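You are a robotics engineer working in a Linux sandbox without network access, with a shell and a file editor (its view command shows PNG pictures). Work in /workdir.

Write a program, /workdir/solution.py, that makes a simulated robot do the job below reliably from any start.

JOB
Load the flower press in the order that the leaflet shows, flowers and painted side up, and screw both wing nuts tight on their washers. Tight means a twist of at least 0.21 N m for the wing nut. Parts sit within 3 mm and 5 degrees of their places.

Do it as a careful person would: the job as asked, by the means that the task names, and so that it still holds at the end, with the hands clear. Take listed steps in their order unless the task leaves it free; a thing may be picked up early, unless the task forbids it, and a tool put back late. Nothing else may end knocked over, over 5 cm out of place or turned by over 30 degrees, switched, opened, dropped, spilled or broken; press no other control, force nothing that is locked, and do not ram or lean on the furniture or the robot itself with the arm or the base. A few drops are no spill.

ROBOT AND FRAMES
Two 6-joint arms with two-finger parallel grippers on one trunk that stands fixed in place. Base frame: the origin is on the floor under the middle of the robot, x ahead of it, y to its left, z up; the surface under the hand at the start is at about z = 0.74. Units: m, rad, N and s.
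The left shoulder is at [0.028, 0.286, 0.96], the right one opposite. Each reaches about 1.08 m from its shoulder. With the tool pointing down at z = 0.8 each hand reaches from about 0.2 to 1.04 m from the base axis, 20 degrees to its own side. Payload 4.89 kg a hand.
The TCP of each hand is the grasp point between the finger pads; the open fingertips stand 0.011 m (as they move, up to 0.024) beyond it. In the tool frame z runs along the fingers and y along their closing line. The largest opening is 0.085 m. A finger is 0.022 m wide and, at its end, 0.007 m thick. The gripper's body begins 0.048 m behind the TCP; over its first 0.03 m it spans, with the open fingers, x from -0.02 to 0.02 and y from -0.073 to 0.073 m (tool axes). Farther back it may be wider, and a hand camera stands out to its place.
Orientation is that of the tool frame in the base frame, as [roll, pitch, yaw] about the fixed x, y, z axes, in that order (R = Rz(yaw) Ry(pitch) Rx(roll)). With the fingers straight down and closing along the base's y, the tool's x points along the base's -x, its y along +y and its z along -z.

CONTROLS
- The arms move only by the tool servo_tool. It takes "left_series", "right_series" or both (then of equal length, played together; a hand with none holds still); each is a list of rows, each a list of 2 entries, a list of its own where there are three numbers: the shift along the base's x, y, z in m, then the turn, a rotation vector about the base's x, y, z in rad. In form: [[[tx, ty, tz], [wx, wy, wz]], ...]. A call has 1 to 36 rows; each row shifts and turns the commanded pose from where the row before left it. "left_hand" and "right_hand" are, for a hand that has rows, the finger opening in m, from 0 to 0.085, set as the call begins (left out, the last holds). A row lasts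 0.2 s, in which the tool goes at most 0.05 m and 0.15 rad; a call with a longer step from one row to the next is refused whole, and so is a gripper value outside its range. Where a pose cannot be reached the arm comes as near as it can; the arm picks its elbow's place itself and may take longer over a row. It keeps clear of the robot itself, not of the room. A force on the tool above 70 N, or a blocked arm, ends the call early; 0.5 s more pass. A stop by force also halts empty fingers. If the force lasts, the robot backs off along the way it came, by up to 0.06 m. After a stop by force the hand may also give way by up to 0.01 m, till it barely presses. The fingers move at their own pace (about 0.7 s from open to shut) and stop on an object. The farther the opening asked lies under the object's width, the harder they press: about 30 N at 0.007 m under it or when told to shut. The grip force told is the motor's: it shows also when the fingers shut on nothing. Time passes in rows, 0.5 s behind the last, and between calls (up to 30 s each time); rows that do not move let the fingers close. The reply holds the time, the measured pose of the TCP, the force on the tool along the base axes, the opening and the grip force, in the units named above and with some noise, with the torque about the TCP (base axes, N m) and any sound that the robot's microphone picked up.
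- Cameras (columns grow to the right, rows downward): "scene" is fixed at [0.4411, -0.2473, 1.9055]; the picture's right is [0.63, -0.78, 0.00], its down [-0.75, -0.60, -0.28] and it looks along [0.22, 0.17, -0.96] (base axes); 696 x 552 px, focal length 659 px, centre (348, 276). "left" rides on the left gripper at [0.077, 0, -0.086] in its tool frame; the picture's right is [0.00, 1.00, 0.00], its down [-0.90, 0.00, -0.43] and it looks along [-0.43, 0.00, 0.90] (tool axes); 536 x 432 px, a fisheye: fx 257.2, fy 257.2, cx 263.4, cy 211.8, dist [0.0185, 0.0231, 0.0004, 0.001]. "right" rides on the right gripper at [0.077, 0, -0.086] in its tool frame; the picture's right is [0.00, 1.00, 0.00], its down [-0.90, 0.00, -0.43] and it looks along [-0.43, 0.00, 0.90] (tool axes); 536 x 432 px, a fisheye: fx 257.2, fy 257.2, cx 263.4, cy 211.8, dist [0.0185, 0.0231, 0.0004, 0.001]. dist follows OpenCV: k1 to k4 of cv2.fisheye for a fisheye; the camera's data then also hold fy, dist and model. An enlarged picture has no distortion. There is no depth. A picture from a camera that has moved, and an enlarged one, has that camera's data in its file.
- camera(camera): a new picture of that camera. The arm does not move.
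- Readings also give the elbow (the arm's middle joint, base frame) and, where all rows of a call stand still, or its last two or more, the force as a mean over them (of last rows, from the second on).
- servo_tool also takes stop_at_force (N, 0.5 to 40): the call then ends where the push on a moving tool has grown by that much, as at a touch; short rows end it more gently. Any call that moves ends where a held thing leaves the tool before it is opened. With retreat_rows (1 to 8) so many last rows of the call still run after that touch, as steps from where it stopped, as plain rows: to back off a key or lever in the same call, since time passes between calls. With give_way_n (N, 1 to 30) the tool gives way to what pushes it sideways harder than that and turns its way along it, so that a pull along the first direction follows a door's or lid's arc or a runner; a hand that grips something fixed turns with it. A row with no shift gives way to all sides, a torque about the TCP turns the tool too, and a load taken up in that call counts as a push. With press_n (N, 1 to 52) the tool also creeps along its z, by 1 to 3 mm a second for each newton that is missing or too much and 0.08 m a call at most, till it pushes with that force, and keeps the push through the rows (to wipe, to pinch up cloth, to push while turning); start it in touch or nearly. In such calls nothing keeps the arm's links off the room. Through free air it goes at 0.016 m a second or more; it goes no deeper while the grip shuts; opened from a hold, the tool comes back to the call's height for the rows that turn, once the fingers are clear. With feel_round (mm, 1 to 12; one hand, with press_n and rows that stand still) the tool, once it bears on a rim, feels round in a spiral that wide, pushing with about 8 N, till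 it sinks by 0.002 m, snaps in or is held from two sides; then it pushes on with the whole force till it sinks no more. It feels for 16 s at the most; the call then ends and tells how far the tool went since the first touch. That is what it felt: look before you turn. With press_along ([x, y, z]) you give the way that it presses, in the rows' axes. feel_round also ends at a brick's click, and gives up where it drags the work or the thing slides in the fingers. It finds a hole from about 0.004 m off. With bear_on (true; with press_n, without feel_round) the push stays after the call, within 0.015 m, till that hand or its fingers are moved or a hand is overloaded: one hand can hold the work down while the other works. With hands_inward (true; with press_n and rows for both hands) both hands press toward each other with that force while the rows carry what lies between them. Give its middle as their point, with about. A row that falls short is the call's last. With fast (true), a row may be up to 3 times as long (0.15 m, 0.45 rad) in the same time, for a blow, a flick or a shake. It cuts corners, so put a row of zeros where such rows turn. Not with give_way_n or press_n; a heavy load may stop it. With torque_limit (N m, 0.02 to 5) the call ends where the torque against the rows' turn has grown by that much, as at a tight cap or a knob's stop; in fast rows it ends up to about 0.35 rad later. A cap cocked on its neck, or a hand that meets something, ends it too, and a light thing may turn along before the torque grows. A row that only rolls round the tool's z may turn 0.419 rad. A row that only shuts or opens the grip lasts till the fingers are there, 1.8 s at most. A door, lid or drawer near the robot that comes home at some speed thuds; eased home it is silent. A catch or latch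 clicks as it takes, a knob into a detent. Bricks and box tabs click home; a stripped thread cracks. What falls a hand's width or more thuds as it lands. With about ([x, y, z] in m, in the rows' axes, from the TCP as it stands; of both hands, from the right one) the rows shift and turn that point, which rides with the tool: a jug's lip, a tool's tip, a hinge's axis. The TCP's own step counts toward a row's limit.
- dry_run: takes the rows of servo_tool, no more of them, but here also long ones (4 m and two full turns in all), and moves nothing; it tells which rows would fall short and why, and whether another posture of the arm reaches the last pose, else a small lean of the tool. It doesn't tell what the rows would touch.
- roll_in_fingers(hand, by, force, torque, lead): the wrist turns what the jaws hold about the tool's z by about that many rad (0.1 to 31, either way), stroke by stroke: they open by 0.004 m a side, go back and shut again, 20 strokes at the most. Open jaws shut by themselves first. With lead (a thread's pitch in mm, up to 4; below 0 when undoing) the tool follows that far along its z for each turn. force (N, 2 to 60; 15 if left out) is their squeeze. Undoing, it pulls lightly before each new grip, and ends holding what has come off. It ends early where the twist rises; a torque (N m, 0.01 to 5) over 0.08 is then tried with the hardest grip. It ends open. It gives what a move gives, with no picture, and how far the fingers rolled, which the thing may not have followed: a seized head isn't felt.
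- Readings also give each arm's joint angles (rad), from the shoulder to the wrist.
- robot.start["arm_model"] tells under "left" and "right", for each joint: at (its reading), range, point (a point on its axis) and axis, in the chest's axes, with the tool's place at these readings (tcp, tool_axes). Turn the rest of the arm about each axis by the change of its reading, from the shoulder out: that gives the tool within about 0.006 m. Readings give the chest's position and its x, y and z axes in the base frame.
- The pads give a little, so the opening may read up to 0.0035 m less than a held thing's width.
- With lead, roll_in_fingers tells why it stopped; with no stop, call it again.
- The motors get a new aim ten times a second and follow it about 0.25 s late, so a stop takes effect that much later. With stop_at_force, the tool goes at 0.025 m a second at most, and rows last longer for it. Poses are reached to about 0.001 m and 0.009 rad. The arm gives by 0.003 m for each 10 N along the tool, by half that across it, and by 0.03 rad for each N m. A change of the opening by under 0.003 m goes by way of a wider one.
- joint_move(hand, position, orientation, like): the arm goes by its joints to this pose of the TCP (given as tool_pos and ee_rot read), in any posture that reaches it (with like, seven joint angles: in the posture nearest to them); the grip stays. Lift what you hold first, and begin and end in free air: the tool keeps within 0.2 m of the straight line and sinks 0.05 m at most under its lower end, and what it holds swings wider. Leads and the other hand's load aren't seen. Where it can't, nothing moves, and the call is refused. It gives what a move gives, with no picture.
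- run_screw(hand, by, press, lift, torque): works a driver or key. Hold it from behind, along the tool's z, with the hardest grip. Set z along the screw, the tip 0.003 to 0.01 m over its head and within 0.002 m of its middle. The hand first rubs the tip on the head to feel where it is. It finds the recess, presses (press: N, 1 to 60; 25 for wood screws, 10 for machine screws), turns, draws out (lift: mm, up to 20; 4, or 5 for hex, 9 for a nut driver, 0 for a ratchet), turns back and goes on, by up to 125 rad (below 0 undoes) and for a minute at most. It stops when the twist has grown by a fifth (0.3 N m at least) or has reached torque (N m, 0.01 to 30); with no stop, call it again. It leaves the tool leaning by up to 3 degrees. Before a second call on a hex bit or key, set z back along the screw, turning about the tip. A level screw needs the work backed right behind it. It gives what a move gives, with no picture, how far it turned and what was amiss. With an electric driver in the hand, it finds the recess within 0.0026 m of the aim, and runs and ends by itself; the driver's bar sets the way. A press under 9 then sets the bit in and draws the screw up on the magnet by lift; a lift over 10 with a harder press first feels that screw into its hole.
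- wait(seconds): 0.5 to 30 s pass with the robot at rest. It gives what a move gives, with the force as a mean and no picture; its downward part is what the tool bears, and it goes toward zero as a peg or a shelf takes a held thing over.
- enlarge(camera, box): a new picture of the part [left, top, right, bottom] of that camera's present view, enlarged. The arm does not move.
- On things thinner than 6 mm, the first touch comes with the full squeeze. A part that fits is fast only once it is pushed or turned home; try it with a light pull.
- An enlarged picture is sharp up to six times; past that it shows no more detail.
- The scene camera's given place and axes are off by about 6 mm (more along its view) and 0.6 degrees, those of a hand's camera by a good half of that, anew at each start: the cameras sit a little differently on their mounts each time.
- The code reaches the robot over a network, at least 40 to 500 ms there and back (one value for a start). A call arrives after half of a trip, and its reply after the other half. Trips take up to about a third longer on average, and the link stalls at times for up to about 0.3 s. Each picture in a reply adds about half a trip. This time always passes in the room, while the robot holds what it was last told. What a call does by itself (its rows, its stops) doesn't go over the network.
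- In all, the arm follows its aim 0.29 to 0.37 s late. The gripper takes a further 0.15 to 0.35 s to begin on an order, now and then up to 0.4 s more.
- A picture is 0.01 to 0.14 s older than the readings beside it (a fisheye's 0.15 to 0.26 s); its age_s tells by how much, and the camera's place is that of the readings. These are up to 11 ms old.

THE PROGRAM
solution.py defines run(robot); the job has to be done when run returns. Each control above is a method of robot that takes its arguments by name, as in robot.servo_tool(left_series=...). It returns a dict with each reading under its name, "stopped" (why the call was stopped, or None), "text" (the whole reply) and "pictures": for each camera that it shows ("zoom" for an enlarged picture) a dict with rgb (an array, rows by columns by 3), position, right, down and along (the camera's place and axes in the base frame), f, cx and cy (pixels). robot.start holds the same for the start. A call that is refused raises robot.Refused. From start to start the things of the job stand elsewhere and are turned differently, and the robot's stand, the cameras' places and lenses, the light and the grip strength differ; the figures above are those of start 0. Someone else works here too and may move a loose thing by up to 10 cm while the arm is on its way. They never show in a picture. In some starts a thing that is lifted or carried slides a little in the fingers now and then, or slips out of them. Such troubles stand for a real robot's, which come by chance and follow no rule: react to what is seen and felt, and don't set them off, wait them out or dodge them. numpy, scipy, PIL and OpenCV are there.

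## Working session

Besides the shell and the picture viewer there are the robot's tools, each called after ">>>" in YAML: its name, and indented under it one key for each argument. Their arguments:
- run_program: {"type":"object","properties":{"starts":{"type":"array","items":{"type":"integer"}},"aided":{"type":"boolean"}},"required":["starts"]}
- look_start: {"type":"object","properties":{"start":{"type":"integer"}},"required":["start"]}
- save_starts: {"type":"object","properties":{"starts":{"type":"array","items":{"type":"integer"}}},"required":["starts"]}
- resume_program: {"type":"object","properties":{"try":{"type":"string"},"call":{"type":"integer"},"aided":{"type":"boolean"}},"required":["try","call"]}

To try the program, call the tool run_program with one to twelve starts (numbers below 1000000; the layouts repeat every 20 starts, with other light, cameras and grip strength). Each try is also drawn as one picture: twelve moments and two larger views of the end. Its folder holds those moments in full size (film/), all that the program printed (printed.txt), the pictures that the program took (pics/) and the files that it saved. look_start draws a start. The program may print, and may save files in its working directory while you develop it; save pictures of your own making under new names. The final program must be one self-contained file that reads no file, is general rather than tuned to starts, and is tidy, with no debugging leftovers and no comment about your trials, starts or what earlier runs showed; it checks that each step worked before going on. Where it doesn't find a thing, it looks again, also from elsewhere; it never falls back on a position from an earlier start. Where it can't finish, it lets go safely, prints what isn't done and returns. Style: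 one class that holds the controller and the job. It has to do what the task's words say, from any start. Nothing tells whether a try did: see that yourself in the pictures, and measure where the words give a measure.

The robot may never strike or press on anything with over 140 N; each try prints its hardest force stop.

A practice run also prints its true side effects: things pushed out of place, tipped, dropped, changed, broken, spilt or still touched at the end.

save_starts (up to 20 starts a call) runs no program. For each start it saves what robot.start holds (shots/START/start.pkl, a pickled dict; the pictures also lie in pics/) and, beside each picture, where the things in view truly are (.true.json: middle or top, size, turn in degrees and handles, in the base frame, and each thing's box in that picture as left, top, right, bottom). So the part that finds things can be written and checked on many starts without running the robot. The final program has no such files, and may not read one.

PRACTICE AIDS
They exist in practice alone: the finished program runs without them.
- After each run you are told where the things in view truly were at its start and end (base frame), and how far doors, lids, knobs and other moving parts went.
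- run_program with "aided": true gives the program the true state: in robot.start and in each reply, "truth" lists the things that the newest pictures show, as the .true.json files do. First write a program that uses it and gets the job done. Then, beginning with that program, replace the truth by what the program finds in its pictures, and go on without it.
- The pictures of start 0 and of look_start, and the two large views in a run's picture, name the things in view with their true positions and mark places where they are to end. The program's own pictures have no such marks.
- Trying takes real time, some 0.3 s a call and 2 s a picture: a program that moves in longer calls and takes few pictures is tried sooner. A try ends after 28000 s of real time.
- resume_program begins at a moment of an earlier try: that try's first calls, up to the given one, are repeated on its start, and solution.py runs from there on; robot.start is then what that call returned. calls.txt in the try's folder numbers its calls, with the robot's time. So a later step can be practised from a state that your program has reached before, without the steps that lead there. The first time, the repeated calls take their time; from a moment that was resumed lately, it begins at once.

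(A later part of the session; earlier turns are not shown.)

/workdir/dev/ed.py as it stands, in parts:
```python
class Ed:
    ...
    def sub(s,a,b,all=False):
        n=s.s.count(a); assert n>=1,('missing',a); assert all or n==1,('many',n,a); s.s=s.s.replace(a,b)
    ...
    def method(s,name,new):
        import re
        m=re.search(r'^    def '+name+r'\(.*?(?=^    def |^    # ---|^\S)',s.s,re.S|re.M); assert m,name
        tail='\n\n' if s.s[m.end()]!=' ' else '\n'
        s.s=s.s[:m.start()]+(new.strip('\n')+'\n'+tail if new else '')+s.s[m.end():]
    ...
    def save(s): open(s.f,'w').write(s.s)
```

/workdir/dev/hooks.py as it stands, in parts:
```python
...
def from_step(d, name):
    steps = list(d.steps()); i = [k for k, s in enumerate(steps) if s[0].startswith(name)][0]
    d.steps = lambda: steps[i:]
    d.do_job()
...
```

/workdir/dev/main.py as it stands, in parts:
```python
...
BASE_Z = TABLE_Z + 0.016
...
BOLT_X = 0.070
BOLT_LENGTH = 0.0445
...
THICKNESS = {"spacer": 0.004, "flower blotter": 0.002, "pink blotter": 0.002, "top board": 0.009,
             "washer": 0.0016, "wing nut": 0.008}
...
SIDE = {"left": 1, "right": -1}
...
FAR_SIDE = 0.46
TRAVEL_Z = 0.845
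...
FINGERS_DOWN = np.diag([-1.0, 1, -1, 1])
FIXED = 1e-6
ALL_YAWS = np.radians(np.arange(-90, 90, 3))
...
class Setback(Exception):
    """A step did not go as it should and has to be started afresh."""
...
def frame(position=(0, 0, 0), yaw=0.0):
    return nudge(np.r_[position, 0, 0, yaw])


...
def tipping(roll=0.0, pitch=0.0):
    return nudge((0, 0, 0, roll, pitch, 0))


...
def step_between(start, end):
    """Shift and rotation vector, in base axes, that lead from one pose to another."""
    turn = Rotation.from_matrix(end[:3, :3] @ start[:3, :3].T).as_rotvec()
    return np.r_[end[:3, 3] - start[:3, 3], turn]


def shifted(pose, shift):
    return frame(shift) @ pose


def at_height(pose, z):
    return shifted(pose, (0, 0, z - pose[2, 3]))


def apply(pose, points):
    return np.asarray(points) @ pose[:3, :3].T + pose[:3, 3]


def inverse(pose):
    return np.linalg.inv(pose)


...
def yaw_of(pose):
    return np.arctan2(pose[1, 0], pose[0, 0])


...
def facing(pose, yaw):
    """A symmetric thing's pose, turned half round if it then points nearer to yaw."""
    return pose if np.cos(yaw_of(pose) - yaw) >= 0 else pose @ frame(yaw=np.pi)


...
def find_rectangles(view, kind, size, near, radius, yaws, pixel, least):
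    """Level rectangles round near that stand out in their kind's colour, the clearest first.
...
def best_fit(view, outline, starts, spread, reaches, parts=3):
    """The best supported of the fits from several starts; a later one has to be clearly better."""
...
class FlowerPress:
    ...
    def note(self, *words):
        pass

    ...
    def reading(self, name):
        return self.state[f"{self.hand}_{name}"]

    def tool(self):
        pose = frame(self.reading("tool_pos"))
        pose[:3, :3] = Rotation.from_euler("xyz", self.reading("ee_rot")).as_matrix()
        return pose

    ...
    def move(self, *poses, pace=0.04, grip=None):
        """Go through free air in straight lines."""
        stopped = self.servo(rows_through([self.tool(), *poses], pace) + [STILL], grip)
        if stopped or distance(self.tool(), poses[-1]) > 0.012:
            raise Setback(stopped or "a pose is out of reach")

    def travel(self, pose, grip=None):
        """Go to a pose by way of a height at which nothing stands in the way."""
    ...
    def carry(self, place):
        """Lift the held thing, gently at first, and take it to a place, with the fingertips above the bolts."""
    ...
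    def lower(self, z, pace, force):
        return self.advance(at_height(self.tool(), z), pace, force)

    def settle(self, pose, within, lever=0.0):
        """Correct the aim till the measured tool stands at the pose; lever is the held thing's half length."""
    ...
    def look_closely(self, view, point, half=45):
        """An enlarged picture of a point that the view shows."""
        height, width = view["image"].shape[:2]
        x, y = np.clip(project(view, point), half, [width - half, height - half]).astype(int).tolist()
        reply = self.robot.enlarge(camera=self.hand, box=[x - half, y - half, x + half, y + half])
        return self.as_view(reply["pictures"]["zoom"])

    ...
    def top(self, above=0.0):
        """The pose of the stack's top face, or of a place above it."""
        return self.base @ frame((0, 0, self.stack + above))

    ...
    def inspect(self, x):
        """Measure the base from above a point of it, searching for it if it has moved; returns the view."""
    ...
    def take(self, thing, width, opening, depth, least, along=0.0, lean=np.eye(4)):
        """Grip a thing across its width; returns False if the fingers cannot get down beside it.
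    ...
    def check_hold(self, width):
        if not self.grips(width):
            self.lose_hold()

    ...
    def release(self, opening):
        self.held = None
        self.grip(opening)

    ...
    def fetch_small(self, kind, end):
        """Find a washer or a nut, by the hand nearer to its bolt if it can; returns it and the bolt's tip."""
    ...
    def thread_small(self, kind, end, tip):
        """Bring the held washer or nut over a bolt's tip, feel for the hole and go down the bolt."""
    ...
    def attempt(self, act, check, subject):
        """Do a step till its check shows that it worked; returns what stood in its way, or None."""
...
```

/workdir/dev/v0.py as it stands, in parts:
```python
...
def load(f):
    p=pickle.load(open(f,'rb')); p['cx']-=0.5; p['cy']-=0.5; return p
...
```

```bash
cd /workdir; sed -n 780,1110p dev/main.py; cat dev/hooks.py; cat dev/build.sh; cat dev/ed.py; cat dev/x5.py
```

```text
        low, high = np.sort(apply(inverse(upright) @ thing, [(along, -width / 2, 0), (along, width / 2, 0)])[:, 2])
        grasp = upright @ tool_frame((0, 0, low + fingertip(width) - depth))
        above = grasp @ frame((0, 0, low - high - max(depth, 0.008) - 0.004))
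        self.travel(above, grip=opening)
        self.settle(above, 0.0008, 0.04)
        short = self.advance(grasp, 0.003, 3) + fingertip(width) - fingertip(opening)
        self.note("take short", round(short, 4), "along", along, "lean", round(tilt_of(lean), 2))
        if depth - short < least:
            return False
        self.source = self.tool()
        self.grip(max(width - 0.008, 0))
        self.held = inverse(self.source) @ thing
        self.held[1, 3] = 0
        self.note("grip", self.reading("width"), self.reading("grasp_force"), self.reading("wrist_force"), np.round(self.held[:3, 3] * 1000, 2))
        self.fumbles = 0 if self.grips(width) else self.fumbles + 1
        self.check_hold(width)
        return True

    def grips(self, width):
        return max(0.85 * width - 0.002, 0.0012) < self.reading("width") < width + 0.002 and self.reading("grasp_force") > 5

    def check_hold(self, width):
        if not self.grips(width):
            self.lose_hold()

    def lose_hold(self):
        self.held = None
        self.trail = np.linspace(self.source[:2, 3], self.tool()[:2, 3], 20)
        raise Setback("the part has slipped out of the fingers")

    def release(self, opening):
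        self.held = None
        self.grip(opening)

    def let_go(self):
        """Put back what the fingers still hold, open them and lift the hand."""
        if self.held is not None:
            self.travel(shifted(self.source, (0, 0, 0.02)))
            self.settle(shifted(self.source, (0, 0, 0.016)), 0.0008)
            self.lower(self.source[2, 3], 0.003, 3)
        self.release(min(self.reading("width") + 0.01, 0.085))
        self.move(at_height(self.tool(), max(TRAVEL_Z, self.tool()[2, 3])), pace=0.02)

    def measure_held(self, kind):
        """See how the thing sits in the fingers; returns the view."""
        view = self.look()
        before = view["tool"] @ self.held
        if kind in LAYERS:
            self.check_hold(SHEET_SIZE[1])
            starts = slid(before, (0, -0.006, 0.006, -0.012, 0.012), (0, 0.005), (0, -0.1, 0.1))
            roll = 0.005
            if tilt_of(self.held) > 0.05:
                starts, roll = starts[:1] + tipped(view, view["tool"] @ frame(self.held[:3, 3]) @ FINGERS_DOWN), 0.05
            pose, support = best_fit(view, sheet_outline(kind), starts,
                                     [0.003, 0.0005, 0.003, roll, 0.05, 0.005], (5, 3, 2), 4)
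        else:
            width, outline = (2 * WASHER_RADIUS, washer_outline) if kind == "washer" else (WING_WIDTH, held_nut_outline)
            self.check_hold(width)
            starts = slid(before, (0,), (0, -0.0015, 0.0015, 0.003, 0.0045, 0.006), (0,))
            pose, support = best_fit(self.look_closely(view, before[:3, 3]), outline, starts,
                                     [FIXED, 0.0003, 0.001, 0.005, FIXED, FIXED], (8, 5, 3), 2)
            pose = pose @ frame((0, -(inverse(before) @ pose)[1, 3], 0))
        self.note("held", np.round((inverse(view["tool"]) @ pose)[:3, 3] * 1000, 2), np.round(step_between(FINGERS_DOWN, inverse(view["tool"]) @ pose)[3:] * 1000), "support", round(support, 2))
        if support > (0.6 if kind in LAYERS else 0.4):
            self.held = inverse(view["tool"]) @ pose
        return view

    # ------------------------------------------------------------ the layers

    def lay_sheet(self, kind):
        self.pick_sheet(kind)
        self.thread_sheet(kind)
        self.lower(BASE_Z + self.stack + fingertip(SHEET_SIZE[1]) + 0.001, 0.005, 6)
        self.note("down", self.reading("tool_pos"), self.reading("wrist_force"))
        self.release(0.066)

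    def pick_sheet(self, kind):
        """Grip a sheet by its middle or, if that is hemmed in, by an end, which may have to be pushed clear."""
        sheet = self.find(kind, sorted(SIDE, key=lambda hand: hand != self.hand))
        most = min(0.6, (THICKNESS[kind] - 0.0008) / 0.007)
        for way in (-1, -1, 1, 1, 1):
            roll = np.clip(np.arcsin(sheet[2, 1]), -most, most)
            aslant = frame(yaw=yaw_of(sheet)) @ tipping(roll) @ frame(yaw=-yaw_of(sheet))
            grips = [(0, aslant), (0, np.eye(4)), (-0.079, np.eye(4)), (0.079, np.eye(4))]
            for along, lean in grips[self.fumbles % 4:]:
                if self.take(sheet, SHEET_SIZE[1], 0.06, THICKNESS[kind] + 0.009, 0.0003, along, lean):
                    return
            self.push_along(sheet, way)
            sheet = self.measure_sheet(kind, sheet)
            if sheet is None:
                break
        raise Setback(f"the fingers cannot get round the {kind}")

    def push_along(self, sheet, way):
        """Push a sheet a little way along its length, by the high corner of the other end."""
        corner = apply(sheet, (-way * (SHEET_SIZE[0] / 2 + 0.0135), np.sign(sheet[2, 1]) * 0.017, 0))
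        start = tool_frame(corner + (0, 0, fingertip(0) - 0.0025), yaw_of(sheet))
        self.travel(shifted(start, (0, 0, 0.012)), 0.0)
        self.settle(shifted(start, (0, 0, 0.01)), 0.0008)
        short = self.advance(start, 0.003, 2)
        self.advance(shifted(self.tool(), way * 0.022 * sheet[:3, 0]), 0.004, 4)
        self.note("pushed", way, round(short, 4), np.round((inverse(start) @ self.tool())[:3, 3], 4), self.reading("wrist_force"))
        self.move(shifted(self.tool(), -way * 0.002 * sheet[:3, 0] + (0, 0, 0.01)))

    def thread_sheet(self, kind):
        """Bring the held sheet's holes over both bolts and a little way down them."""
        def place(gap, x=0.0, y=0.0):
            return facing(self.base, 0.0) @ frame((x, y, BOLT_LENGTH + gap + THICKNESS[kind]))

        for _ in range(4):
            self.carry(place(0.012, 0.005, 0.012))
            view = self.measure_held(kind)
            base = self.fit_base(covered(view, view["tool"] @ self.held), self.base, 1, reaches=(6, 3, 2))
            if base is None:
                raise Setback("the press base has moved")
            self.base = base
            self.settle(place(0.007) @ inverse(self.held), 0.0008, BOLT_X)
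            short = self.lower((place(-0.008) @ inverse(self.held))[2, 3], 0.003, 4)
            sheet = self.measure_held(kind)["tool"] @ self.held
            self.note("in: short", round(short, 4))
            if max(apply(sheet, [(-BOLT_X, 0, 0), (BOLT_X, 0, 0)])[:, 2]) < place(-0.003)[2, 3]:
                return
        raise Setback(f"the {kind} does not go onto the bolts")

    def sheet_lies(self, kind, laid):
        """Whether a sheet of this kind now tops the stack; if so it is counted.

        A spacer hardly stands out from the bare base, so one that was laid there needs less proof.
        """
        view = self.inspect(-0.06)
        place = self.top(THICKNESS[kind])
        sheet, support = fit_outline(view, sheet_outline(kind), place, [0.002, 0.002, 0.003, 0.02, 0.02, 0.02], (5, 3, 2), parts=5)
        face = apply(place, [(x, y, 0) for x in np.linspace(-0.06, 0.06, 25) for y in (-0.022, -0.017, 0.017, 0.022)])
        colour = likeness(sample(view["image"], project(view, face)[None]), kind).mean()
        self.note("placed", np.round(step_between(np.eye(4), inverse(place) @ sheet) * 1000, 1), "support", round(support, 2), "colour", round(colour, 2))
        lies = colour > 0.25 and (laid or support > 0.45 and np.linalg.norm((sheet - place)[:2, 3]) < 0.003)
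        self.stack += THICKNESS[kind] * lies
        return lies

    # ------------------------------------------------------------ washers and nuts

    def nearer_hands(self, end):
        return sorted(SIDE, key=lambda hand: self.stretch(self.bolt(end), hand))

    def fetch_small(self, kind, end):
        """Find a washer or a nut, by the hand nearer to its bolt if it can; returns it and the bolt's tip."""
        thing = self.find(kind, self.nearer_hands(end))
        tip = self.measure_bolt(end)
        thing = self.measure_small(kind, thing)
        if thing is None:
            raise Setback(f"the {kind} is no longer where it was seen")
        return thing, tip

    def thread_small(self, kind, end, tip):
        """Bring the held washer or nut over a bolt's tip, feel for the hole and go down the bolt."""
        def place(gap):
            return frame(tip + (0, 0, gap + THICKNESS[kind]), yaw)

        yaw = np.clip(heading_of(self.tool()), -1.5, 1.5)
        for _ in range(4):
            self.carry(place(0.009))
            if not self.board_stays(self.measure_held(kind)):
                tip = self.measure_bolt(end)
                self.carry(place(0.009))
                self.measure_held(kind)
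            self.settle(place(0.004) @ inverse(self.held), 0.0006)
            down = place(-0.0075) @ inverse(self.held)
            short = self.lower(down[2, 3], 0.003, 2.5)
            self.note("in: short", round(short, 4))
            if short > 0.0025:
                self.servo([STILL], press_n=3, feel_round=3)
                short = self.tool()[2, 3] - down[2, 3]
                self.note("felt: short", round(short, 4), self.reading("wrist_force"), self.state["text"][:300].replace("\n", " | "))
            if short < 0.0025:
                return
            self.carry(place(0.009))
            tip = self.measure_bolt(end)
        raise Setback(f"the {kind} does not go onto the bolt")

    def board_stays(self, view):
        """Whether the top board shows where it was last measured."""
        board, support = fit_outline(view, lambda eye: rectangle_sides(SHEET_SIZE), self.top(),
                                     [0.002, 0.002, 0.0005, FIXED, FIXED, 0.02], (5, 3, 2), parts=2)
        self.note("board", np.round((board - self.top())[:3, 3] * 1000, 1), "support", round(support, 2))
        return support > 0.55 and distance(board, self.top()) < 0.003

    def lay_washer(self, end):
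        washer, tip = self.fetch_small("washer", end)
        if not self.take(frame(washer[:3, 3]), 2 * WASHER_RADIUS, 0.026, 0.008, 0.0):
            raise Setback("the fingers cannot get round the washer")
        self.thread_small("washer", end, tip)
        self.lower(BASE_Z + self.stack + fingertip(0.018) + 0.001, 0.003, 6)
        self.release(0.03)

    def washer_lies(self, end, laid):
        view = self.inspect(end * BOLT_X)
        washer = self.fit_small(view, "washer", self.top(THICKNESS["washer"]) @ frame((end * BOLT_X, 0, 0)))
        return washer is not None and np.linalg.norm((washer - self.bolt(end))[:2, 3]) < 0.003

    def start_nut(self, end):
        nut, tip = self.fetch_small("wing nut", end)
        nut = facing(nut, 0.9 * nut[1, 3])
        slant = np.clip(5 * (abs(nut[1, 3]) - FAR_SIDE), 0, 0.45)
        lean, rise, opening = tipping(slant * np.sign(nut[1, 3])), 0.0015 + 0.005 * slant, 0.008 + 0.007 * slant
        if not any(self.take(nut, WING_WIDTH, opening, -rise, -0.0045, along, lean) for along in (0, -0.009, 0.009)):
            raise Setback("the fingers cannot get round the wing nut")
        self.held[:3, :3] = (tipping(-step_between(FINGERS_DOWN, self.held)[3]) @ self.held)[:3, :3]
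        self.thread_small("wing nut", end, tip)
        self.release(0.02)

    def nut_on(self, end):
        """The nut that stands on a bolt, or None."""
        view = self.inspect(end * BOLT_X)
        for rough in self.spot(view, "wing nut", self.bolt(end)[:3, 3], 0.006):
            nut = self.fit_small(view, "wing nut", rough)
            if nut is not None and np.linalg.norm((nut - self.bolt(end))[:2, 3]) < 0.003:
                return nut
        return None

    def nut_stands(self, end, laid):
        return self.nut_on(end) is not None

    # ------------------------------------------------------------ screwing

    # The fingers shut on the bolt's end, so that they make a slot for the wings, and their tips bear on the hub.

    def above_seat(self):
        """How far the fingertips stand above the hub of a nut that sits on its washer."""
        return self.tool()[2, 3] - fingertip(0) - self.top(THICKNESS["washer"] + THICKNESS["wing nut"])[2, 3]

    def stroke(self, hard):
        """Shut the fingers and turn the nut on; returns after what angle its twist stopped the turn, or None."""
        heading = heading_of(self.tool())
        opening, press, limit, pace = (0.0, HOLD_DOWN, TWIST, 0.15) if hard else (0.0045, 6, 0.14, 0.415)
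        stopped = self.servo([STILL] * 4 + rolling_rows(STROKE_END - heading, pace), opening,
                             press_n=press, torque_limit=limit)
        self.note("stroke", hard, round(self.above_seat(), 4), self.reading("tool_pos"), round(heading, 2), round(heading_of(self.tool()), 2), self.reading("width"), self.reading("wrist_force"), self.reading("wrist_torque"))
        if not -0.002 < self.above_seat() < 0.009 or self.reading("width") > 0.0095:
            raise Setback("the fingers are not on the wing nut's hub")
        return heading - heading_of(self.tool()) if "torque" in (stopped or "") else None

    def leave_wings(self, back=0.0):
        """Take back the push, open the fingers and roll them back round the wings."""
        ease = ARM_GIVE * max(self.reading("wrist_force")[2], 0)
        if self.servo(rising_row(ease + 0.0005) + [STILL] * 3 + rolling_rows(back, 0.415), ROUND_WINGS):
            raise Setback(self.state["stopped"])

    def screw_down(self, end):
        """Run a nut down in half turns, and turn it on, the base held down, till its twist stops the hand at once."""
        if self.stretch(self.bolt(end), self.hand) > REACH - 0.03:
            self.use(self.nearer_hands(end)[0])
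        nut = self.nut_on(end)
        if nut is None:
            raise Setback("the wing nut does not stand on its bolt")
        slot = tool_frame(nut[:3, 3] + (0, 0, fingertip(0) + 0.0015), yaw_of(facing(nut, 0.1)))
        self.travel(slot, ROUND_WINGS)
        hard = self.above_seat() < 0.003
        for _ in range(24):
            self.settle(slot, 0.0007)
            turned = self.stroke(hard)
            height, hub = self.above_seat(), self.tool()[:3, 3]
            wings = heading_of(self.tool()) + max(self.reading("width") - WING_WIDTH, 0) / 0.022
            tight = hard and turned is not None and turned < 0.45
            wings += np.pi * (wings + np.pi < STROKE_START and not tight)
            self.leave_wings(wings - heading_of(self.tool()))
            if tight:
                break
            hard = hard or turned is not None or height < 0.002
            slot = tool_frame(np.r_[slot[:2, 3], hub[2] + 0.0015], wings)
        else:
            raise Setback("the wing nut does not get tight")
        if height > 0.0015:
            raise Setback("the wing nut binds above its washer")

    # ------------------------------------------------------------ the job

    def attempt(self, act, check, subject):
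        """Do a step till its check shows that it worked; returns what stood in its way, or None."""
        trouble, acted = None, False
        for _ in range(7):
            try:
                if trouble is not None:
                    self.let_go()
                    if check(subject, acted):
                        return None
                acted = False
                act(subject)
                acted = True
                if check(subject, acted):
                    return None
                trouble, acted = "the part is not in its place", False
            except (Setback, self.robot.Refused) as setback:
                trouble = setback
            self.note("SETBACK", trouble)
        return trouble

    def steps(self):
        """Each step's name, what does it, what checks it and what it concerns."""
        for hand in ("right", "left"):
            yield f"finding the press with the {hand} hand", self.calibrate, lambda hand, done: done, hand
        for number, kind in enumerate(LAYERS, 1):
            yield f"layer {number} ({kind})", self.lay_sheet, self.sheet_lies, kind
        for number, end in enumerate((1, -1), 1):
            yield f"washer {number}", self.lay_washer, self.washer_lies, end
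        for number, end in enumerate((1, -1), 1):
            yield f"setting on wing nut {number}", self.start_nut, self.nut_stands, end
        for name, end in (("tightening wing nut 2", -1), ("tightening wing nut 1", 1), ("checking wing nut 2", -1)):
            yield name, self.screw_down, lambda end, done: done, end

    def do_job(self):
        steps = list(self.steps())
        for index, (name, *step) in enumerate(steps):
            self.note("STEP", name)
            trouble = self.attempt(*step)
            if trouble is not None:
                print(f"Stopped: {trouble}. Not done: " + ", ".join(name for name, *_ in steps[index:]))
                self.let_go()
                break
        else:
            print("The press is loaded and both wing nuts are tight.")
        self.park()


def run(robot):
    FlowerPress(robot).do_job()


# ======================= development hooks =======================
import pickle as _pk, traceback as _tb, sys as _sys, os as _os
class _Count:
    def __init__(s, robot): s._r = robot; s.n = 0; s.start = robot.start; s.Refused = robot.Refused; s.truth = robot.start.get('truth'); s.t = robot.start['t']; s.log=None
    def __getattr__(s, name):
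        f = getattr(s._r, name)
        def g(**k):
            r = f(**k); s.n += 1
            if r.get('truth'): s.truth = r['truth']
            s.t = r.get('t', s.t)
            for l in r['text'].split('\n'):
                if s.log and ('sound' in l or 'heard' in l or 'short' in l or 'thud' in l or 'crack' in l or 'click' in l): s.log('TEXT', l)
            return r
        return g
class Dev(FlowerPress):
    def __init__(s, robot):
        s.logf = open('log.txt', 'w'); s.nv = 0
        super().__init__(_Count(robot)); s.robot.log = s.note
    def note(s, *w):
        print(f'[{s.robot.n} {s.robot.t:.0f}s v{s.nv}]', *w, file=s.logf, flush=True)
        if w[0] == 'STEP': s.checkpoint(str(s.robot.n))
    def as_view(s, picture):
        v = super().as_view(picture); s.nv += 1
        d = {k: x for k, x in v.items() if k not in ('image', 'smooth')}
        d.update(png=cv2.imencode('.png', picture['rgb'])[1], balance=s.balance[s.hand], hand=s.hand, truth=s.robot.truth, call=s.robot.n,
                 by=[f.name for f in _tb.extract_stack()[-6:-1]], base=s.base, stack=s.stack, held=s.held, mount=s.mount[s.hand])
        _pk.dump(d, open(f'v{s.nv:03d}.pkl', 'wb'))
        return v
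    def checkpoint(s, name):
        _pk.dump({k: v for k, v in s.__dict__.items() if k not in ('robot', 'logf', 'state', 'nv', 'steps') and not callable(v)}, open(f'ck_{name}.pkl', 'wb'))
START = int(_os.getcwd().split('start')[-1])
RESUME = {}
def script(d): d.do_job()
class _Resumed:
    def __init__(s, robot):
        s._r = robot; s.Refused = robot.Refused
        s.start = {**_pk.load(open(f'/workdir/shots/{START % 20}/start.pkl', 'rb')), **{k: v for k, v in robot.start.items() if k != 'pictures'}}
    def __getattr__(s, name): return getattr(s._r, name)
def truth(d, word, near=None):
    ts = [t for t in d.robot.truth or [] if word in t['name']]
    if near is not None: ts = sorted(ts, key=lambda t: np.linalg.norm(np.subtract(t['centre'][:2], near[:2])))[:1]
    return [(t['centre'], t['yaw'], t['tilt']) for t in ts]
def from_step(d, name):
    steps = list(d.steps()); i = [k for k, s in enumerate(steps) if s[0].startswith(name)][0]
    d.steps = lambda: steps[i:]
    d.do_job()
def run(robot):
    np.set_printoptions(suppress=True, linewidth=200, legacy='1.25')
    d = Dev(_Resumed(robot) if START in RESUME else robot)
    if START in RESUME: d.__dict__.update(_pk.load(open('/workdir/runs/%s/ck_%s.pkl' % RESUME[START], 'rb')))
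    try:
        script(d)
    except Exception:
        d.note(_tb.format_exc()); print('EXC', _tb.format_exc()[-300:])
    d.checkpoint('end')
#!/bin/bash
set -e; cd /workdir/dev; cat main.py hooks.py "$@" > ../solution.py; python3 -m py_compile ../solution.py; date
class Ed:
    def __init__(s,f='/workdir/dev/main.py'): s.f=f; s.s=open(f).read()
    def sub(s,a,b,all=False):
        n=s.s.count(a); assert n>=1,('missing',a); assert all or n==1,('many',n,a); s.s=s.s.replace(a,b)
    def between(s,a,b,new):
        i=s.s.index(a); j=s.s.index(b,i+1); s.s=s.s[:i]+new+s.s[j:]
    def method(s,name,new):
        import re
        m=re.search(r'^    def '+name+r'\(.*?(?=^    def |^    # ---|^\S)',s.s,re.S|re.M); assert m,name
        tail='\n\n' if s.s[m.end()]!=' ' else '\n'
        s.s=s.s[:m.start()]+(new.strip('\n')+'\n'+tail if new else '')+s.s[m.end():]
    def func(s,name,new):
        import re
        m=re.search(r'^def '+name+r'\(.*?(?=^def |^# ---|^class )',s.s,re.S|re.M); assert m,name
        s.s=s.s[:m.start()]+(new.strip('\n')+'\n\n\n' if new else '')+s.s[m.end():]
    def save(s): open(s.f,'w').write(s.s)
RESUME = {12: ('011_start12', 165), 4: ('011_start4', 68)}
def drag(d, sheet, way, force):
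    p = sheet[:3, 3]
    above = tool_frame(p + (0, 0, fingertip(0) + 0.012), yaw_of(sheet))
    d.travel(above, 0.0)
    d.lower(above[2, 3] - 0.02, 0.004, 2)
    t0 = d.tool()
    d.servo(rows_through([np.eye(4), frame(sheet[:3, :3] @ np.array(way) * [1, 1, 0])], 0.003), press_n=force)
    d.note('dragged', way, np.round(inverse(sheet)[:3, :3] @ (d.tool() - t0)[:3, 3], 4), d.reading('wrist_force'))
def script(d):
    kind = 'top board' if START == 12 else 'pink blotter'
    d.trail = np.array([[0.78, -0.27]] if START == 12 else [[0.68, 0.28]])
    d.held = None
    sheet = d.find(kind, [d.hand])
    d.note('truth', truth(d, kind, sheet[:3, 3]), truth(d, 'tray', sheet[:3, 3]))
    for way, force in (((-0.02, 0, 0), 3), ((0.01, 0, 0), 8), ((-0.012, 0, 0), 2)):
        drag(d, sheet, way, force)
        new = d.measure_sheet(kind, sheet)
        d.note('moved', np.round(step_between(np.eye(4), inverse(sheet) @ new), 4), truth(d, kind, sheet[:3, 3]), truth(d, 'tray', sheet[:3, 3]))
        sheet = new
    for along in (-0.07, -0.078, -0.085):
        if d.take(sheet, SHEET_SIZE[1], 0.06, THICKNESS[kind] + 0.009, 0.001, along):
            d.thread_sheet(kind)
            d.lower(BASE_Z + d.stack + fingertip(SHEET_SIZE[1]) + 0.001, 0.005, 6)
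            d.release(0.066)
            d.note('lies', d.sheet_lies(kind, True))
            break
```

```bash
cd /workdir; cat dev/x7.py; cat dev/x6.py; cat dev/off.py; python3 - <<'E'
import json,glob
for s in list(range(20)):
    T={}
    for f in glob.glob(f'shots/{s}/pics/*.true.json'):
        d=json.load(open(f))
        d=d if isinstance(d,list) else d.get('things',d)
        for t in d: T[t['name']]=t
    print(s,[(n[:9],[round(x,2) for x in t['centre'][:3]],round(t['yaw'])) for n,t in T.items() if 'nut' in n or 'base' in n or 'washer' in n])
E
```

```text
def script(d):
    d.calibrate('right')
    for k, (x, y, z) in enumerate(((0.5, -0.40, 1.0), (0.7, -0.40, 1.1))):
        d.travel(tool_frame((x, y, z), -1.5) @ tipping(0, -0.5)); d.look()
    d.travel(tool_frame((0.6, -0.3, 1.0)))
    d.start_nut(1)
    d.note('stands', d.nut_stands(1, True))
# practice: let parts go on purpose at some point of the carry, to try the recovery code
import random as _rd
DROPS = {21: 'spacer flower washer', 22: 'pink top washer', 23: 'flower top wing', 25: 'spacer pink wing', 26: 'washer wing', 27: 'top washer wing'}
_rng = _rd.Random(START)
def script(d):
    if START not in DROPS:
        return d.do_job()
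    todo = DROPS[START].split()
    for name in ('thread_sheet', 'thread_small'):
        def wrap(kind, *a, _f=getattr(d, name)):
            d.kind = kind
            return _f(kind, *a)
        setattr(d, name, wrap)
    carry, servo = d.carry, d.servo
    def carry_drop(place):
        word = d.kind.split()[0]
        if word not in todo:
            return carry(place)
        todo.remove(word)
        def split(rows, grip=None, **o):
            d.servo = servo
            k = _rng.randint(2, len(rows) - 3)
            servo(rows[:k])
            d.note('DROP', d.kind, k, len(rows), d.reading('tool_pos'))
            servo(rows[k:k + 4], min(0.085, d.reading('width') + 0.012))
            d.lose_hold()
        d.servo = split
        carry(place)
    d.carry = carry_drop
    steps = [s for s in d.steps() if not s[0].startswith(('tight', 'check'))]
    d.steps = lambda: steps
    d.do_job()
import sys,pickle,json,glob; sys.path.insert(0,'/workdir/dev')
from main import *
from PIL import Image
np.set_printoptions(suppress=True,linewidth=200,precision=4,legacy='1.25')
class Fake:
    def __init__(s,st): s.start=st
_st={}
def start_job(i):
    st=pickle.load(open(f'/workdir/shots/{i}/start.pkl','rb')); j=FlowerPress(Fake(st)); j.note=lambda *w:print('   ',*w)
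    return j,st
def lv(f):
    if not f.endswith('.pkl'): r,n=f.split(':'); f=f'/workdir/runs/{r}/v{int(n):03d}.pkl'
    d=pickle.load(open(f,'rb')); d['rgb']=cv2.imdecode(d['png'],1); d['image']=(d['rgb']*d['balance']).astype(np.float32); d['image']=d['image']/(exposure(d['image']) if d['dist'] is not None else 1); d['image']=d['image'].astype(np.float32); d['smooth']=cv2.GaussianBlur(d['image'],(0,0),0.7); d.setdefault('covers',[]); return d
def grid(ims,cols,out='/workdir/pics/m.png',w=None):
    ims=[np.clip(i,0,255).astype(np.uint8) for i in ims]; ims=[i if i.ndim==3 else np.dstack([i]*3) for i in ims]
    if w: ims=[cv2.resize(i,(w,i.shape[0]*w//i.shape[1]),interpolation=cv2.INTER_AREA if w<i.shape[1] else cv2.INTER_CUBIC) for i in ims]
    H=max(i.shape[0] for i in ims);W=max(i.shape[1] for i in ims); o=np.zeros((H*((len(ims)+cols-1)//cols),W*cols,3),np.uint8)
    for k,i in enumerate(ims): o[k//cols*H:k//cols*H+i.shape[0],k%cols*W:k%cols*W+i.shape[1]]=i
    Image.fromarray(o).save(out)
def dots(im,uv,c=(255,0,0),r=0.8):
    for p in np.atleast_2d(uv):
        if np.abs(p).max()<5000: cv2.circle(im,tuple((p*16).astype(int).tolist()),int(r*16),c,-1,cv2.LINE_AA,4)
def label(im,t): cv2.putText(im,str(t),(5,22),0,0.7,(255,255,0),2); return im
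def overlay(v,outline,pose,falling=None,r=0.9):
    im=np.clip(v['image'],0,255).astype(np.uint8); e=find_edges(v,outline,pose,2,falling)
    if e is None: return im
    px=project(v,apply(pose,e.points)); ok=e.found&(np.abs(np.sum((px-e.pixels)*e.across,1))<(0.7 if v['dist'] is not None else 1.2))
    dots(im,px[ok],(0,255,0),r); dots(im,px[~ok],(255,0,0),r); return im
0 [('flower pr', [0.78, -0.06, 0.77], 37), ('washer', [0.6, -0.23, 0.76], -92), ('wing nut', [0.77, -0.57, 0.75], -155)]
1 [('flower pr', [0.62, -0.09, 0.77], 161), ('washer', [0.54, -0.25, 0.76], -105), ('wing nut', [0.48, -0.44, 0.76], 147)]
2 [('flower pr', [0.61, -0.1, 0.77], -168), ('washer', [0.56, -0.32, 0.76], -91), ('wing nut', [0.74, -0.22, 0.75], -142)]
3 [('flower pr', [0.71, -0.02, 0.77], 156), ('washer', [0.59, -0.23, 0.76], -109), ('wing nut', [0.52, 0.05, 0.75], -170)]
4 [('flower pr', [0.66, 0.09, 0.77], 165), ('washer', [0.52, -0.14, 0.76], -73), ('wing nut', [0.57, -0.27, 0.76], -37)]
5 [('flower pr', [0.57, -0.08, 0.77], -174), ('washer', [0.54, -0.24, 0.76], -100), ('wing nut', [0.42, -0.28, 0.75], 111)]
6 [('flower pr', [0.76, -0.08, 0.77], 165), ('washer', [0.63, -0.27, 0.76], -96), ('wing nut', [0.56, -0.14, 0.75], -29)]
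7 [('flower pr', [0.65, 0.04, 0.77], 36), ('washer', [0.54, -0.24, 0.76], -88), ('wing nut', [0.46, -0.03, 0.75], 137)]
8 [('flower pr', [0.76, 0.03, 0.77], -71), ('washer', [0.59, -0.16, 0.76], -88), ('wing nut', [0.55, -0.2, 0.75], 60)]
9 [('flower pr', [0.62, -0.06, 0.77], -171), ('washer', [0.49, -0.3, 0.76], -78), ('wing nut', [0.68, -0.15, 0.75], -168)]
10 [('flower pr', [0.57, -0.05, 0.77], -87), ('washer', [0.44, -0.23, 0.76], -89), ('wing nut', [0.61, -0.55, 0.75], 81)]
11 [('flower pr', [0.43, -0.12, 0.77], -79), ('washer', [0.44, -0.39, 0.76], -77), ('wing nut', [0.63, -0.23, 0.75], -63)]
12 [('flower pr', [0.75, 0.05, 0.77], 37), ('washer', [0.64, -0.19, 0.76], -77), ('wing nut', [0.61, 0.14, 0.75], 74)]
13 [('flower pr', [0.57, -0.06, 0.77], 31), ('washer', [0.56, -0.29, 0.76], -82), ('wing nut', [0.71, -0.06, 0.75], 52)]
14 [('flower pr', [0.64, -0.12, 0.77], -11), ('washer', [0.59, -0.32, 0.76], -97), ('wing nut', [0.57, -0.21, 0.75], 41)]
15 [('flower pr', [0.76, -0.01, 0.77], -177), ('washer', [0.59, -0.21, 0.76], -91), ('wing nut', [0.77, -0.56, 0.75], 87)]
16 [('flower pr', [0.69, -0.11, 0.77], -78), ('washer', [0.63, -0.29, 0.76], -89), ('wing nut', [0.76, -0.62, 0.75], -36)]
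17 [('flower pr', [0.68, 0.02, 0.77], 150), ('washer', [0.58, -0.17, 0.76], -95), ('wing nut', [0.49, -0.27, 0.75], 17)]
18 [('flower pr', [0.57, 0.02, 0.77], -94), ('washer', [0.45, -0.18, 0.76], -89), ('wing nut', [0.46, -0.06, 0.75], -170)]
19 [('flower pr', [0.68, 0.01, 0.77], 148), ('washer', [0.6, -0.16, 0.76], -91), ('wing nut', [0.53, -0.12, 0.75], 161)]
```

```bash
cd /workdir/dev; cp main.py main_v5.py; cat > e5.py <<'E'
from ed import Ed
e=Ed()
e.method('start_nut','''
    def take_nut(self, nut):
        """Grip a nut by its wings; far out to the side the hand leans to keep the arm off the wall. Returns the lean."""
        nut = facing(nut, 0.9 * nut[1, 3])
        slant = np.clip(5 * (abs(nut[1, 3]) - FAR_SIDE), 0, 0.45)
        lean, rise, opening = tipping(slant * np.sign(nut[1, 3])), 0.0015 + 0.005 * slant, 0.008 + 0.007 * slant
        if not any(self.take(nut, WING_WIDTH, opening, -rise, -0.0045, along, lean) for along in (0, -0.009, 0.009)):
            raise Setback("the fingers cannot get round the wing nut")
        self.held[:3, :3] = (tipping(-step_between(FINGERS_DOWN, self.held)[3]) @ self.held)[:3, :3]
        return slant

    def stand_on_board(self, x):
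        """Set the held nut down on the top board, where it can be gripped from straight above; returns its pose."""
        yaw = yaw_of(self.tool() @ self.held) - 0.8 * SIDE[self.hand]
        place = frame(apply(self.top(THICKNESS["wing nut"]), (x, 0, 0)), yaw)
        self.carry(shifted(place, (0, 0, 0.012)))
        self.check_hold(WING_WIDTH)
        self.lower((place @ inverse(self.held))[2, 3] - 0.006, 0.003, 2)
        self.release(0.02)
        nut = self.nut_at(x, place[2, 3], 0.008)
        if nut is None:
            raise Setback("the wing nut does not stand on the top board")
        return nut

    def start_nut(self, end):
        nut, tip = self.fetch_small("wing nut", end)
        if self.take_nut(nut) > 0.05:
            self.take_nut(self.stand_on_board(end * 0.032))
        self.thread_small("wing nut", end, tip)
        self.release(0.02)
''')
e.method('nut_on','''
    def nut_at(self, x, z, within):
        """The nut that stands over a point of the base's middle line, its hub's top at about z; or None."""
        view = self.inspect(x)
        place = at_height(self.base @ frame((x, 0, 0)), z)
        for rough, _ in islice(find_rectangles(view, "wing nut", NUT_SIZE, place[:3, 3], within + 0.003, ALL_YAWS[::2], 0.0005, 0.08), 1):
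            nut = self.fit_small(view, "wing nut", frame(place[:3, 3], yaw_of(rough)), rough)
            if nut is not None and np.linalg.norm((nut - place)[:2, 3]) < within and abs(nut[2, 3] - z) < 0.012:
                return nut
        return None

    def nut_on(self, end):
        return self.nut_at(end * BOLT_X, BASE_Z + BOLT_LENGTH - 0.002, 0.003)
''')
e.sub('''(0.031, 0.007), ALL_YAWS[::2 if''','''NUT_SIZE, ALL_YAWS[::2 if''')
e.sub('''WING_WIDTH = 0.0028
''','''NUT_SIZE = (0.031, 0.007)
WING_WIDTH = 0.0028
''')
e.method('fit_small','''
    def fit_small(self, view, kind, *guesses):
        """A washer or an upright nut near one of the guessed poses, from an enlarged picture; or None."""
        shifts = sorted(product((0, -0.0015, 0.0015, -0.003, 0.003), repeat=2), key=np.linalg.norm)
        starts = [guess @ frame((x, y, 0)) for x, y in shifts for guess in guesses]
        outline, turn = (washer_outline, FIXED) if kind == "washer" else (nut_outline, 0.1)
        pose, support = best_fit(self.look_closely(view, guesses[0][:3, 3]), outline, starts,
                                 [0.003, 0.003, 0.01, FIXED, FIXED, turn], (14, 8, 4, 2), 4)
        self.note("small", kind, np.round(pose[:3, 3], 4), round(yaw_of(pose), 3), "support", round(support, 2))
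        return pose if support > 0.6 else None
''')
e.sub('''            if short < 0.0025:
                return
''','''            if short < 0.0025 and np.linalg.norm((self.tool() - down)[:2, 3]) < 0.0035:
                return
''')
e.method('do_job','''
    def do_job(self):
        steps = list(self.steps())
        for index, (name, *step) in enumerate(steps):
            self.note("STEP", name)
            trouble = self.attempt(*step)
            if trouble is not None:
                print(f"Stopped: {trouble}. Not done: " + ", ".join(name for name, *_ in steps[index:]))
                break
        else:
            print("The press is loaded and both wing nuts are tight.")
        for withdraw in (self.let_go, self.park):
            try:
                withdraw()
            except (Setback, self.robot.Refused) as setback:
                print(f"The hand could not withdraw as planned: {setback}")
''')
e.method('let_go','''
    def let_go(self):
        """Put what the fingers still hold back, or else down where it is; open them and lift the hand."""
        if self.held is not None:
            with suppress(Setback):
                self.travel(shifted(self.source, (0, 0, 0.02)))
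                self.settle(shifted(self.source, (0, 0, 0.016)), 0.0008)
        if self.held is not None:
            self.lower(self.source[2, 3], 0.003, 3)
        self.release(min(self.reading("width") + 0.01, 0.085))
        self.move(at_height(self.tool(), max(TRAVEL_Z, self.tool()[2, 3])), pace=0.02)
''')
e.sub('from itertools import','from contextlib import suppress\nfrom itertools import')
e.save()
E
python3 e5.py; cat > x8.py <<'E'
RESUME = {30: ('016_start30', 313)}
def script(d):
    from_step(d, 'tightening wing nut 2')
E
./build.sh x8.py; ls ../runs/016_start30/ck*; sed -n 305,345p ../runs/016_start30/calls.txt | cut -c1-150
```

```text
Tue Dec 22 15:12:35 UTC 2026
../runs/016_start30/ck_0.pkl
../runs/016_start30/ck_110.pkl
../runs/016_start30/ck_130.pkl
../runs/016_start30/ck_147.pkl
../runs/016_start30/ck_165.pkl
../runs/016_start30/ck_17.pkl
../runs/016_start30/ck_182.pkl
../runs/016_start30/ck_215.pkl
../runs/016_start30/ck_261.pkl
../runs/016_start30/ck_287.pkl
../runs/016_start30/ck_313.pkl
../runs/016_start30/ck_34.pkl
../runs/016_start30/ck_372.pkl
../runs/016_start30/ck_475.pkl
../runs/016_start30/ck_53.pkl
../runs/016_start30/ck_72.pkl
../runs/016_start30/ck_91.pkl
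../runs/016_start30/ck_end.pkl
305 470.8 s camera
306 471.0 s enlarge
307 472.0 s servo_tool
308 473.6 s servo_tool
309 475.0 s servo_tool
310 476.2 s servo_tool
311 478.3 s servo_tool
312 478.6 s camera
313 478.8 s enlarge
314 480.1 s servo_tool
315 480.4 s camera
316 480.6 s enlarge
317 483.1 s servo_tool
318 484.1 s servo_tool
319 485.8 s servo_tool
320 488.7 s servo_tool
321 492.3 s servo_tool
322 495.8 s servo_tool
323 499.4 s servo_tool
324 503.1 s servo_tool
325 506.6 s servo_tool
326 509.9 s servo_tool
327 513.5 s servo_tool
328 516.6 s servo_tool
329 520.2 s servo_tool
330 523.2 s servo_tool
331 526.8 s servo_tool
332 530.1 s servo_tool
333 534.1 s servo_tool
334 539.2 s servo_tool
335 542.8 s servo_tool
336 546.5 s servo_tool
337 550.1 s servo_tool
338 554.8 s servo_tool
339 558.4 s servo_tool
340 563.7 s servo_tool
341 567.3 s servo_tool
342 571.9 s servo_tool
343 575.5 s servo_tool
344 577.9 s servo_tool
345 579.8 s servo_tool
```

>>> resume_program:
  try: "016_start30"
  call: 313
  aided: true

```text
start 30: the program ran to its end; ended at 798 s after 119 calls; force stops 0; side effects: none; picture: runs/019_start30/film.png
truly, at the start (base frame, m): flower press base middle [0.573, -0.051, 0.77], turned -87.0 degrees; corrugated spacer middle [0.608, 0.132, 0.764], turned 8.0 degrees; flower blotter middle [0.597, 0.209, 0.763], turned 8.0 degrees; pink blotter middle [0.562, -0.213, 0.763], turned 1.0 degrees; corrugated spacer middle [0.563, -0.291, 0.764], turned 1.0 degrees; flower blotter middle [0.565, -0.447, 0.763], turned 1.0 degrees; pink blotter middle [0.574, 0.363, 0.763], turned 8.0 degrees; corrugated spacer middle [0.585, 0.286, 0.764], turned 8.0 degrees; press top board middle [0.564, -0.369, 0.767], turned 1.0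 degrees; washer middle [0.489, 0.132, 0.762], turned -82.0 degrees; washer middle [0.444, -0.232, 0.762], turned -89.0 degrees; wing nut middle [0.469, -0.011, 0.749], turned -130.0 degrees; wing nut middle [0.609, -0.554, 0.749], turned 81.0 degrees; spacer tray middle [0.541, -0.33, 0.753], turned -89.0 degrees; blotter tray middle [0.569, 0.245, 0.753], turned -82.0 degrees; flower press leaflet middle [0.87, -0.01, 0.873], turned -101.0 degrees
truly, at the end (base frame, m): flower press base middle [0.577, -0.053, 0.77], turned -85.0 degrees; corrugated spacer middle [0.577, -0.054, 0.767], turned -85.0 degrees; flower blotter middle [0.577, -0.054, 0.762], turned -85.0 degrees; pink blotter middle [0.577, -0.053, 0.772], turned -85.0 degrees; corrugated spacer middle [0.577, -0.053, 0.775], turned -85.0 degrees; flower blotter middle [0.576, -0.053, 0.77], turned -85.0 degrees; pink blotter middle [0.577, -0.054, 0.764], turned -85.0 degrees; corrugated spacer middle [0.577, -0.054, 0.759], turned -85.0 degrees; press top board middle [0.578, -0.054, 0.781], turned -85.0 degrees; washer middle [0.583, -0.123, 0.786], turned -71.0 degrees; washer middle [0.57, 0.016, 0.786], turned -88.0 degrees; wing nut middle [0.571, 0.017, 0.796], turned -168.0 degrees; wing nut middle [0.583, -0.123, 0.796], turned 61.0 degrees; spacer tray middle [0.541, -0.33, 0.753], turned -89.0 degrees; blotter tray middle [0.569, 0.245, 0.753], turned -82.0 degrees
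The press is loaded and both wing nuts are tight.
```

```bash
cd /workdir; cut -c1-220 runs/019_start30/log.txt | grep -v settled
```

```text
[0 479s v0] STEP tightening wing nut 2
[2 480s v1] base [ 0.5734 -0.0524  0.756 ] -1.525 support 1.0 3
[3 480s v2] small wing nut [0.5704 0.0175 0.8003] 0.867 support 0.91
[5 487s v2] stroke False 0.0059 [0.5701, 0.0168, 0.8248] 0.87 -1.65 0.0038 [-0.2, -2.1, 3.9] [-0.05, -0.01, 0.0]
[8 495s v2] stroke False 0.0054 [0.5703, 0.0168, 0.8243] 1.54 -1.65 0.0032 [-2.9, -2.7, 6.9] [-0.05, 0.04, 0.05]
[10 502s v2] stroke False 0.0049 [0.57, 0.0168, 0.8238] 1.51 -1.64 0.0038 [-2.6, -2.3, 6.9] [-0.04, 0.03, 0.03]
[15 513s v2] stroke False 0.0044 [0.5701, 0.017, 0.8233] 1.54 -1.64 0.0048 [-0.3, -1.5, 5.5] [-0.07, 0.02, 0.04]
[18 521s v2] stroke False 0.004 [0.5703, 0.0168, 0.8229] 1.58 -1.64 0.0052 [-1.7, 0.2, 6.9] [0.03, 0.03, 0.06]
[21 529s v2] stroke False 0.0035 [0.5702, 0.0175, 0.8224] 1.61 -1.64 0.0055 [-0.7, 0.2, 5.2] [-0.01, 0.04, 0.0]
[23 536s v2] stroke False 0.003 [0.5704, 0.0174, 0.8219] 1.62 -1.65 0.006 [-1.0, 0.8, 4.7] [0.01, 0.04, 0.04]
[26 549s v2] stroke False 0.0028 [0.5701, 0.0173, 0.8217] 1.65 -1.65 0.0057 [-0.6, 1.3, 4.4] [-0.04, 0.08, -0.02]
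[29 556s v2] stopped: stopped in row 8 (left hand): the held thing left the tool; the commanded pose is now the  [0.5706, 0.0176, 0.8224]
[29 556s v2] stroke False 0.0035 [0.5706, 0.0176, 0.8224] 1.62 0.86 0.0055 [1.0, 0.3, 0.6] [0.02, -0.01, 0.04]
[31 566s v2] stopped: stopped in row 10 (left hand): the held thing left the tool; the commanded pose is now the [0.5698, 0.0176, 0.8214]
[31 566s v2] stroke False 0.0025 [0.5698, 0.0176, 0.8214] 1.07 -0.35 0.0057 [0.3, 0.6, 1.5] [0.0, 0.02, -0.05]
[34 576s v2] stroke False 0.0022 [0.5698, 0.0174, 0.8211] -0.21 -1.66 0.0055 [-0.7, 0.2, 2.3] [-0.03, 0.03, 0.02]
[36 583s v2] stroke False 0.0018 [0.5703, 0.0177, 0.8207] 1.61 -1.64 0.0053 [-0.6, 1.0, 3.8] [0.02, 0.02, 0.05]
[39 595s v2] stroke True 0.0051 [0.5705, 0.0178, 0.824] 1.61 -1.64 0.0031 [-5.8, 2.6, 22.3] [0.08, 0.1, 0.07]
[42 606s v2] stroke True 0.0053 [0.5701, 0.0181, 0.8242] 1.51 -1.65 0.0027 [-5.4, 2.6, 21.5] [0.05, 0.09, 0.08]
[45 615s v2] stopped: stopped in row 11 (left hand): the torque grew by the amount asked; the commanded pose is  [0.5699, 0.0178, 0.8245]
[45 615s v2] stroke True 0.0056 [0.5699, 0.0178, 0.8245] 1.49 0.59 0.0026 [0.2, 0.0, 0.5] [-0.01, -0.08, -0.2]
[47 621s v2] stopped: stopped in row 7 (left hand): the torque grew by the amount asked; the commanded pose is n [0.5703, 0.0177, 0.8246]
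[47 621s v2] stroke True 0.0057 [0.5703, 0.0177, 0.8246] 0.61 0.51 0.0027 [-0.7, -1.5, -0.2] [0.06, 0.04, -0.15]
[48 623s v2] SETBACK the wing nut binds above its washer
[52 628s v3] base [ 0.5766 -0.0519  0.756 ] -1.4801 support 1.0 3
[53 628s v4] small wing nut [0.5705 0.0179 0.7946] 0.514 support 0.91
[55 634s v4] stopped: stopped in row 8 (left hand): the torque grew by the amount asked; the commanded pose is n [0.5705, 0.0177, 0.8197]
[55 634s v4] stroke True 0.0008 [0.5705, 0.0177, 0.8197] 0.51 0.33 0.0053 [0.1, 1.1, 0.3] [0.01, 0.01, -0.04]
[56 636s v4] STEP tightening wing nut 1
[59 639s v5] base [ 0.5767 -0.0524  0.756 ] -1.4813 support 1.0 3
[60 639s v6] small wing nut [ 0.5831 -0.122   0.8006] -1.455 support 0.79
[63 647s v6] stroke False 0.0064 [0.5829, -0.1224, 0.8253] -1.45 -1.65 0.0037 [-1.4, 1.0, 6.8] [0.04, 0.02, 0.05]
[67 656s v6] stroke False 0.0059 [0.5826, -0.122, 0.8248] 1.54 -1.65 0.003 [-0.8, 1.5, 5.0] [0.03, 0.04, -0.01]
[70 665s v6] stroke False 0.0053 [0.583, -0.1218, 0.8242] 1.51 -1.65 0.003 [-1.8, 1.7, 6.8] [-0.01, 0.03, 0.01]
[73 673s v6] stroke False 0.0048 [0.5829, -0.1222, 0.8237] 1.5 -1.65 0.0041 [-2.0, 1.4, 6.6] [0.0, 0.06, 0.02]
[76 681s v6] stroke False 0.0046 [0.583, -0.1228, 0.8235] 1.55 -1.64 0.0049 [-2.0, 0.3, 6.4] [0.03, 0.04, 0.03]
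[79 689s v6] stroke False 0.004 [0.5832, -0.1221, 0.8229] 1.6 -1.65 0.0052 [-0.1, 1.0, 6.7] [0.06, 0.04, 0.03]
[82 696s v6] stopped: stopped in row 8 (left hand): the held thing left the tool; the commanded pose is now the  [0.5829, -0.1225, 0.823]
[82 696s v6] stroke False 0.0041 [0.5829, -0.1225, 0.823] 1.6 0.92 0.0051 [-1.0, 0.0, 1.0] [-0.02, 0.0, -0.02]
[84 702s v6] stroke False 0.0033 [0.5831, -0.1219, 0.8222] 1.05 -1.64 0.0055 [-1.1, 1.6, 7.3] [-0.02, 0.05, 0.03]
[87 715s v6] stroke False 0.0029 [0.5832, -0.1222, 0.8218] 1.62 -1.65 0.0057 [1.6, -1.8, 5.5] [-0.04, 0.01, 0.06]
[90 723s v6] stroke False 0.0024 [0.5827, -0.1231, 0.8213] 1.62 -1.65 0.0059 [-0.1, -1.1, 4.8] [-0.04, -0.01, -0.01]
[93 731s v6] stroke False 0.002 [0.5836, -0.122, 0.8209] 1.63 -1.65 0.0057 [-0.1, 0.6, 6.0] [0.02, 0.04, 0.03]
[96 740s v6] stroke False 0.0014 [0.5834, -0.1223, 0.8203] 1.63 -1.65 0.0055 [-0.9, 0.7, 6.1] [-0.01, 0.08, 0.04]
[98 751s v6] stroke True 0.0006 [0.5837, -0.1226, 0.8195] 1.61 -1.65 0.0059 [-4.7, 4.5, 22.4] [0.02, 0.12, 0.06]
[101 763s v6] stroke True 0.0002 [0.583, -0.123, 0.8191] 1.63 -1.64 0.0056 [-4.6, 1.9, 23.6] [0.13, 0.18, 0.16]
[104 771s v6] stopped: stopped in row 9 (left hand): the torque grew by the amount asked; the commanded pose is n [0.5835, -0.1227, 0.8195]
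[104 771s v6] stroke True 0.0006 [0.5835, -0.1227, 0.8195] 1.63 1.11 0.0056 [1.0, 0.3, 1.8] [0.01, 0.02, -0.04]
[107 777s v6] stopped: stopped in row 8 (left hand): the torque grew by the amount asked; the commanded pose is n [0.5832, -0.1222, 0.8193]
[107 777s v6] stroke True 0.0004 [0.5832, -0.1222, 0.8193] 1.25 1.02 0.0056 [1.2, 0.3, 1.3] [0.02, 0.0, -0.06]
[108 779s v6] STEP checking wing nut 2
[111 783s v7] base [ 0.5767 -0.0529  0.756 ] -1.4839 support 1.0 3
[112 783s v8] small wing nut [0.5709 0.0169 0.7946] 0.358 support 0.88
[115 790s v8] stopped: stopped in row 8 (left hand): the torque grew by the amount asked; the commanded pose is n [0.5716, 0.0168, 0.8195]
[115 790s v8] stroke True 0.0006 [0.5716, 0.0168, 0.8195] 0.36 0.17 0.0056 [0.3, 1.4, 2.2] [-0.01, 0.03, -0.03]
```

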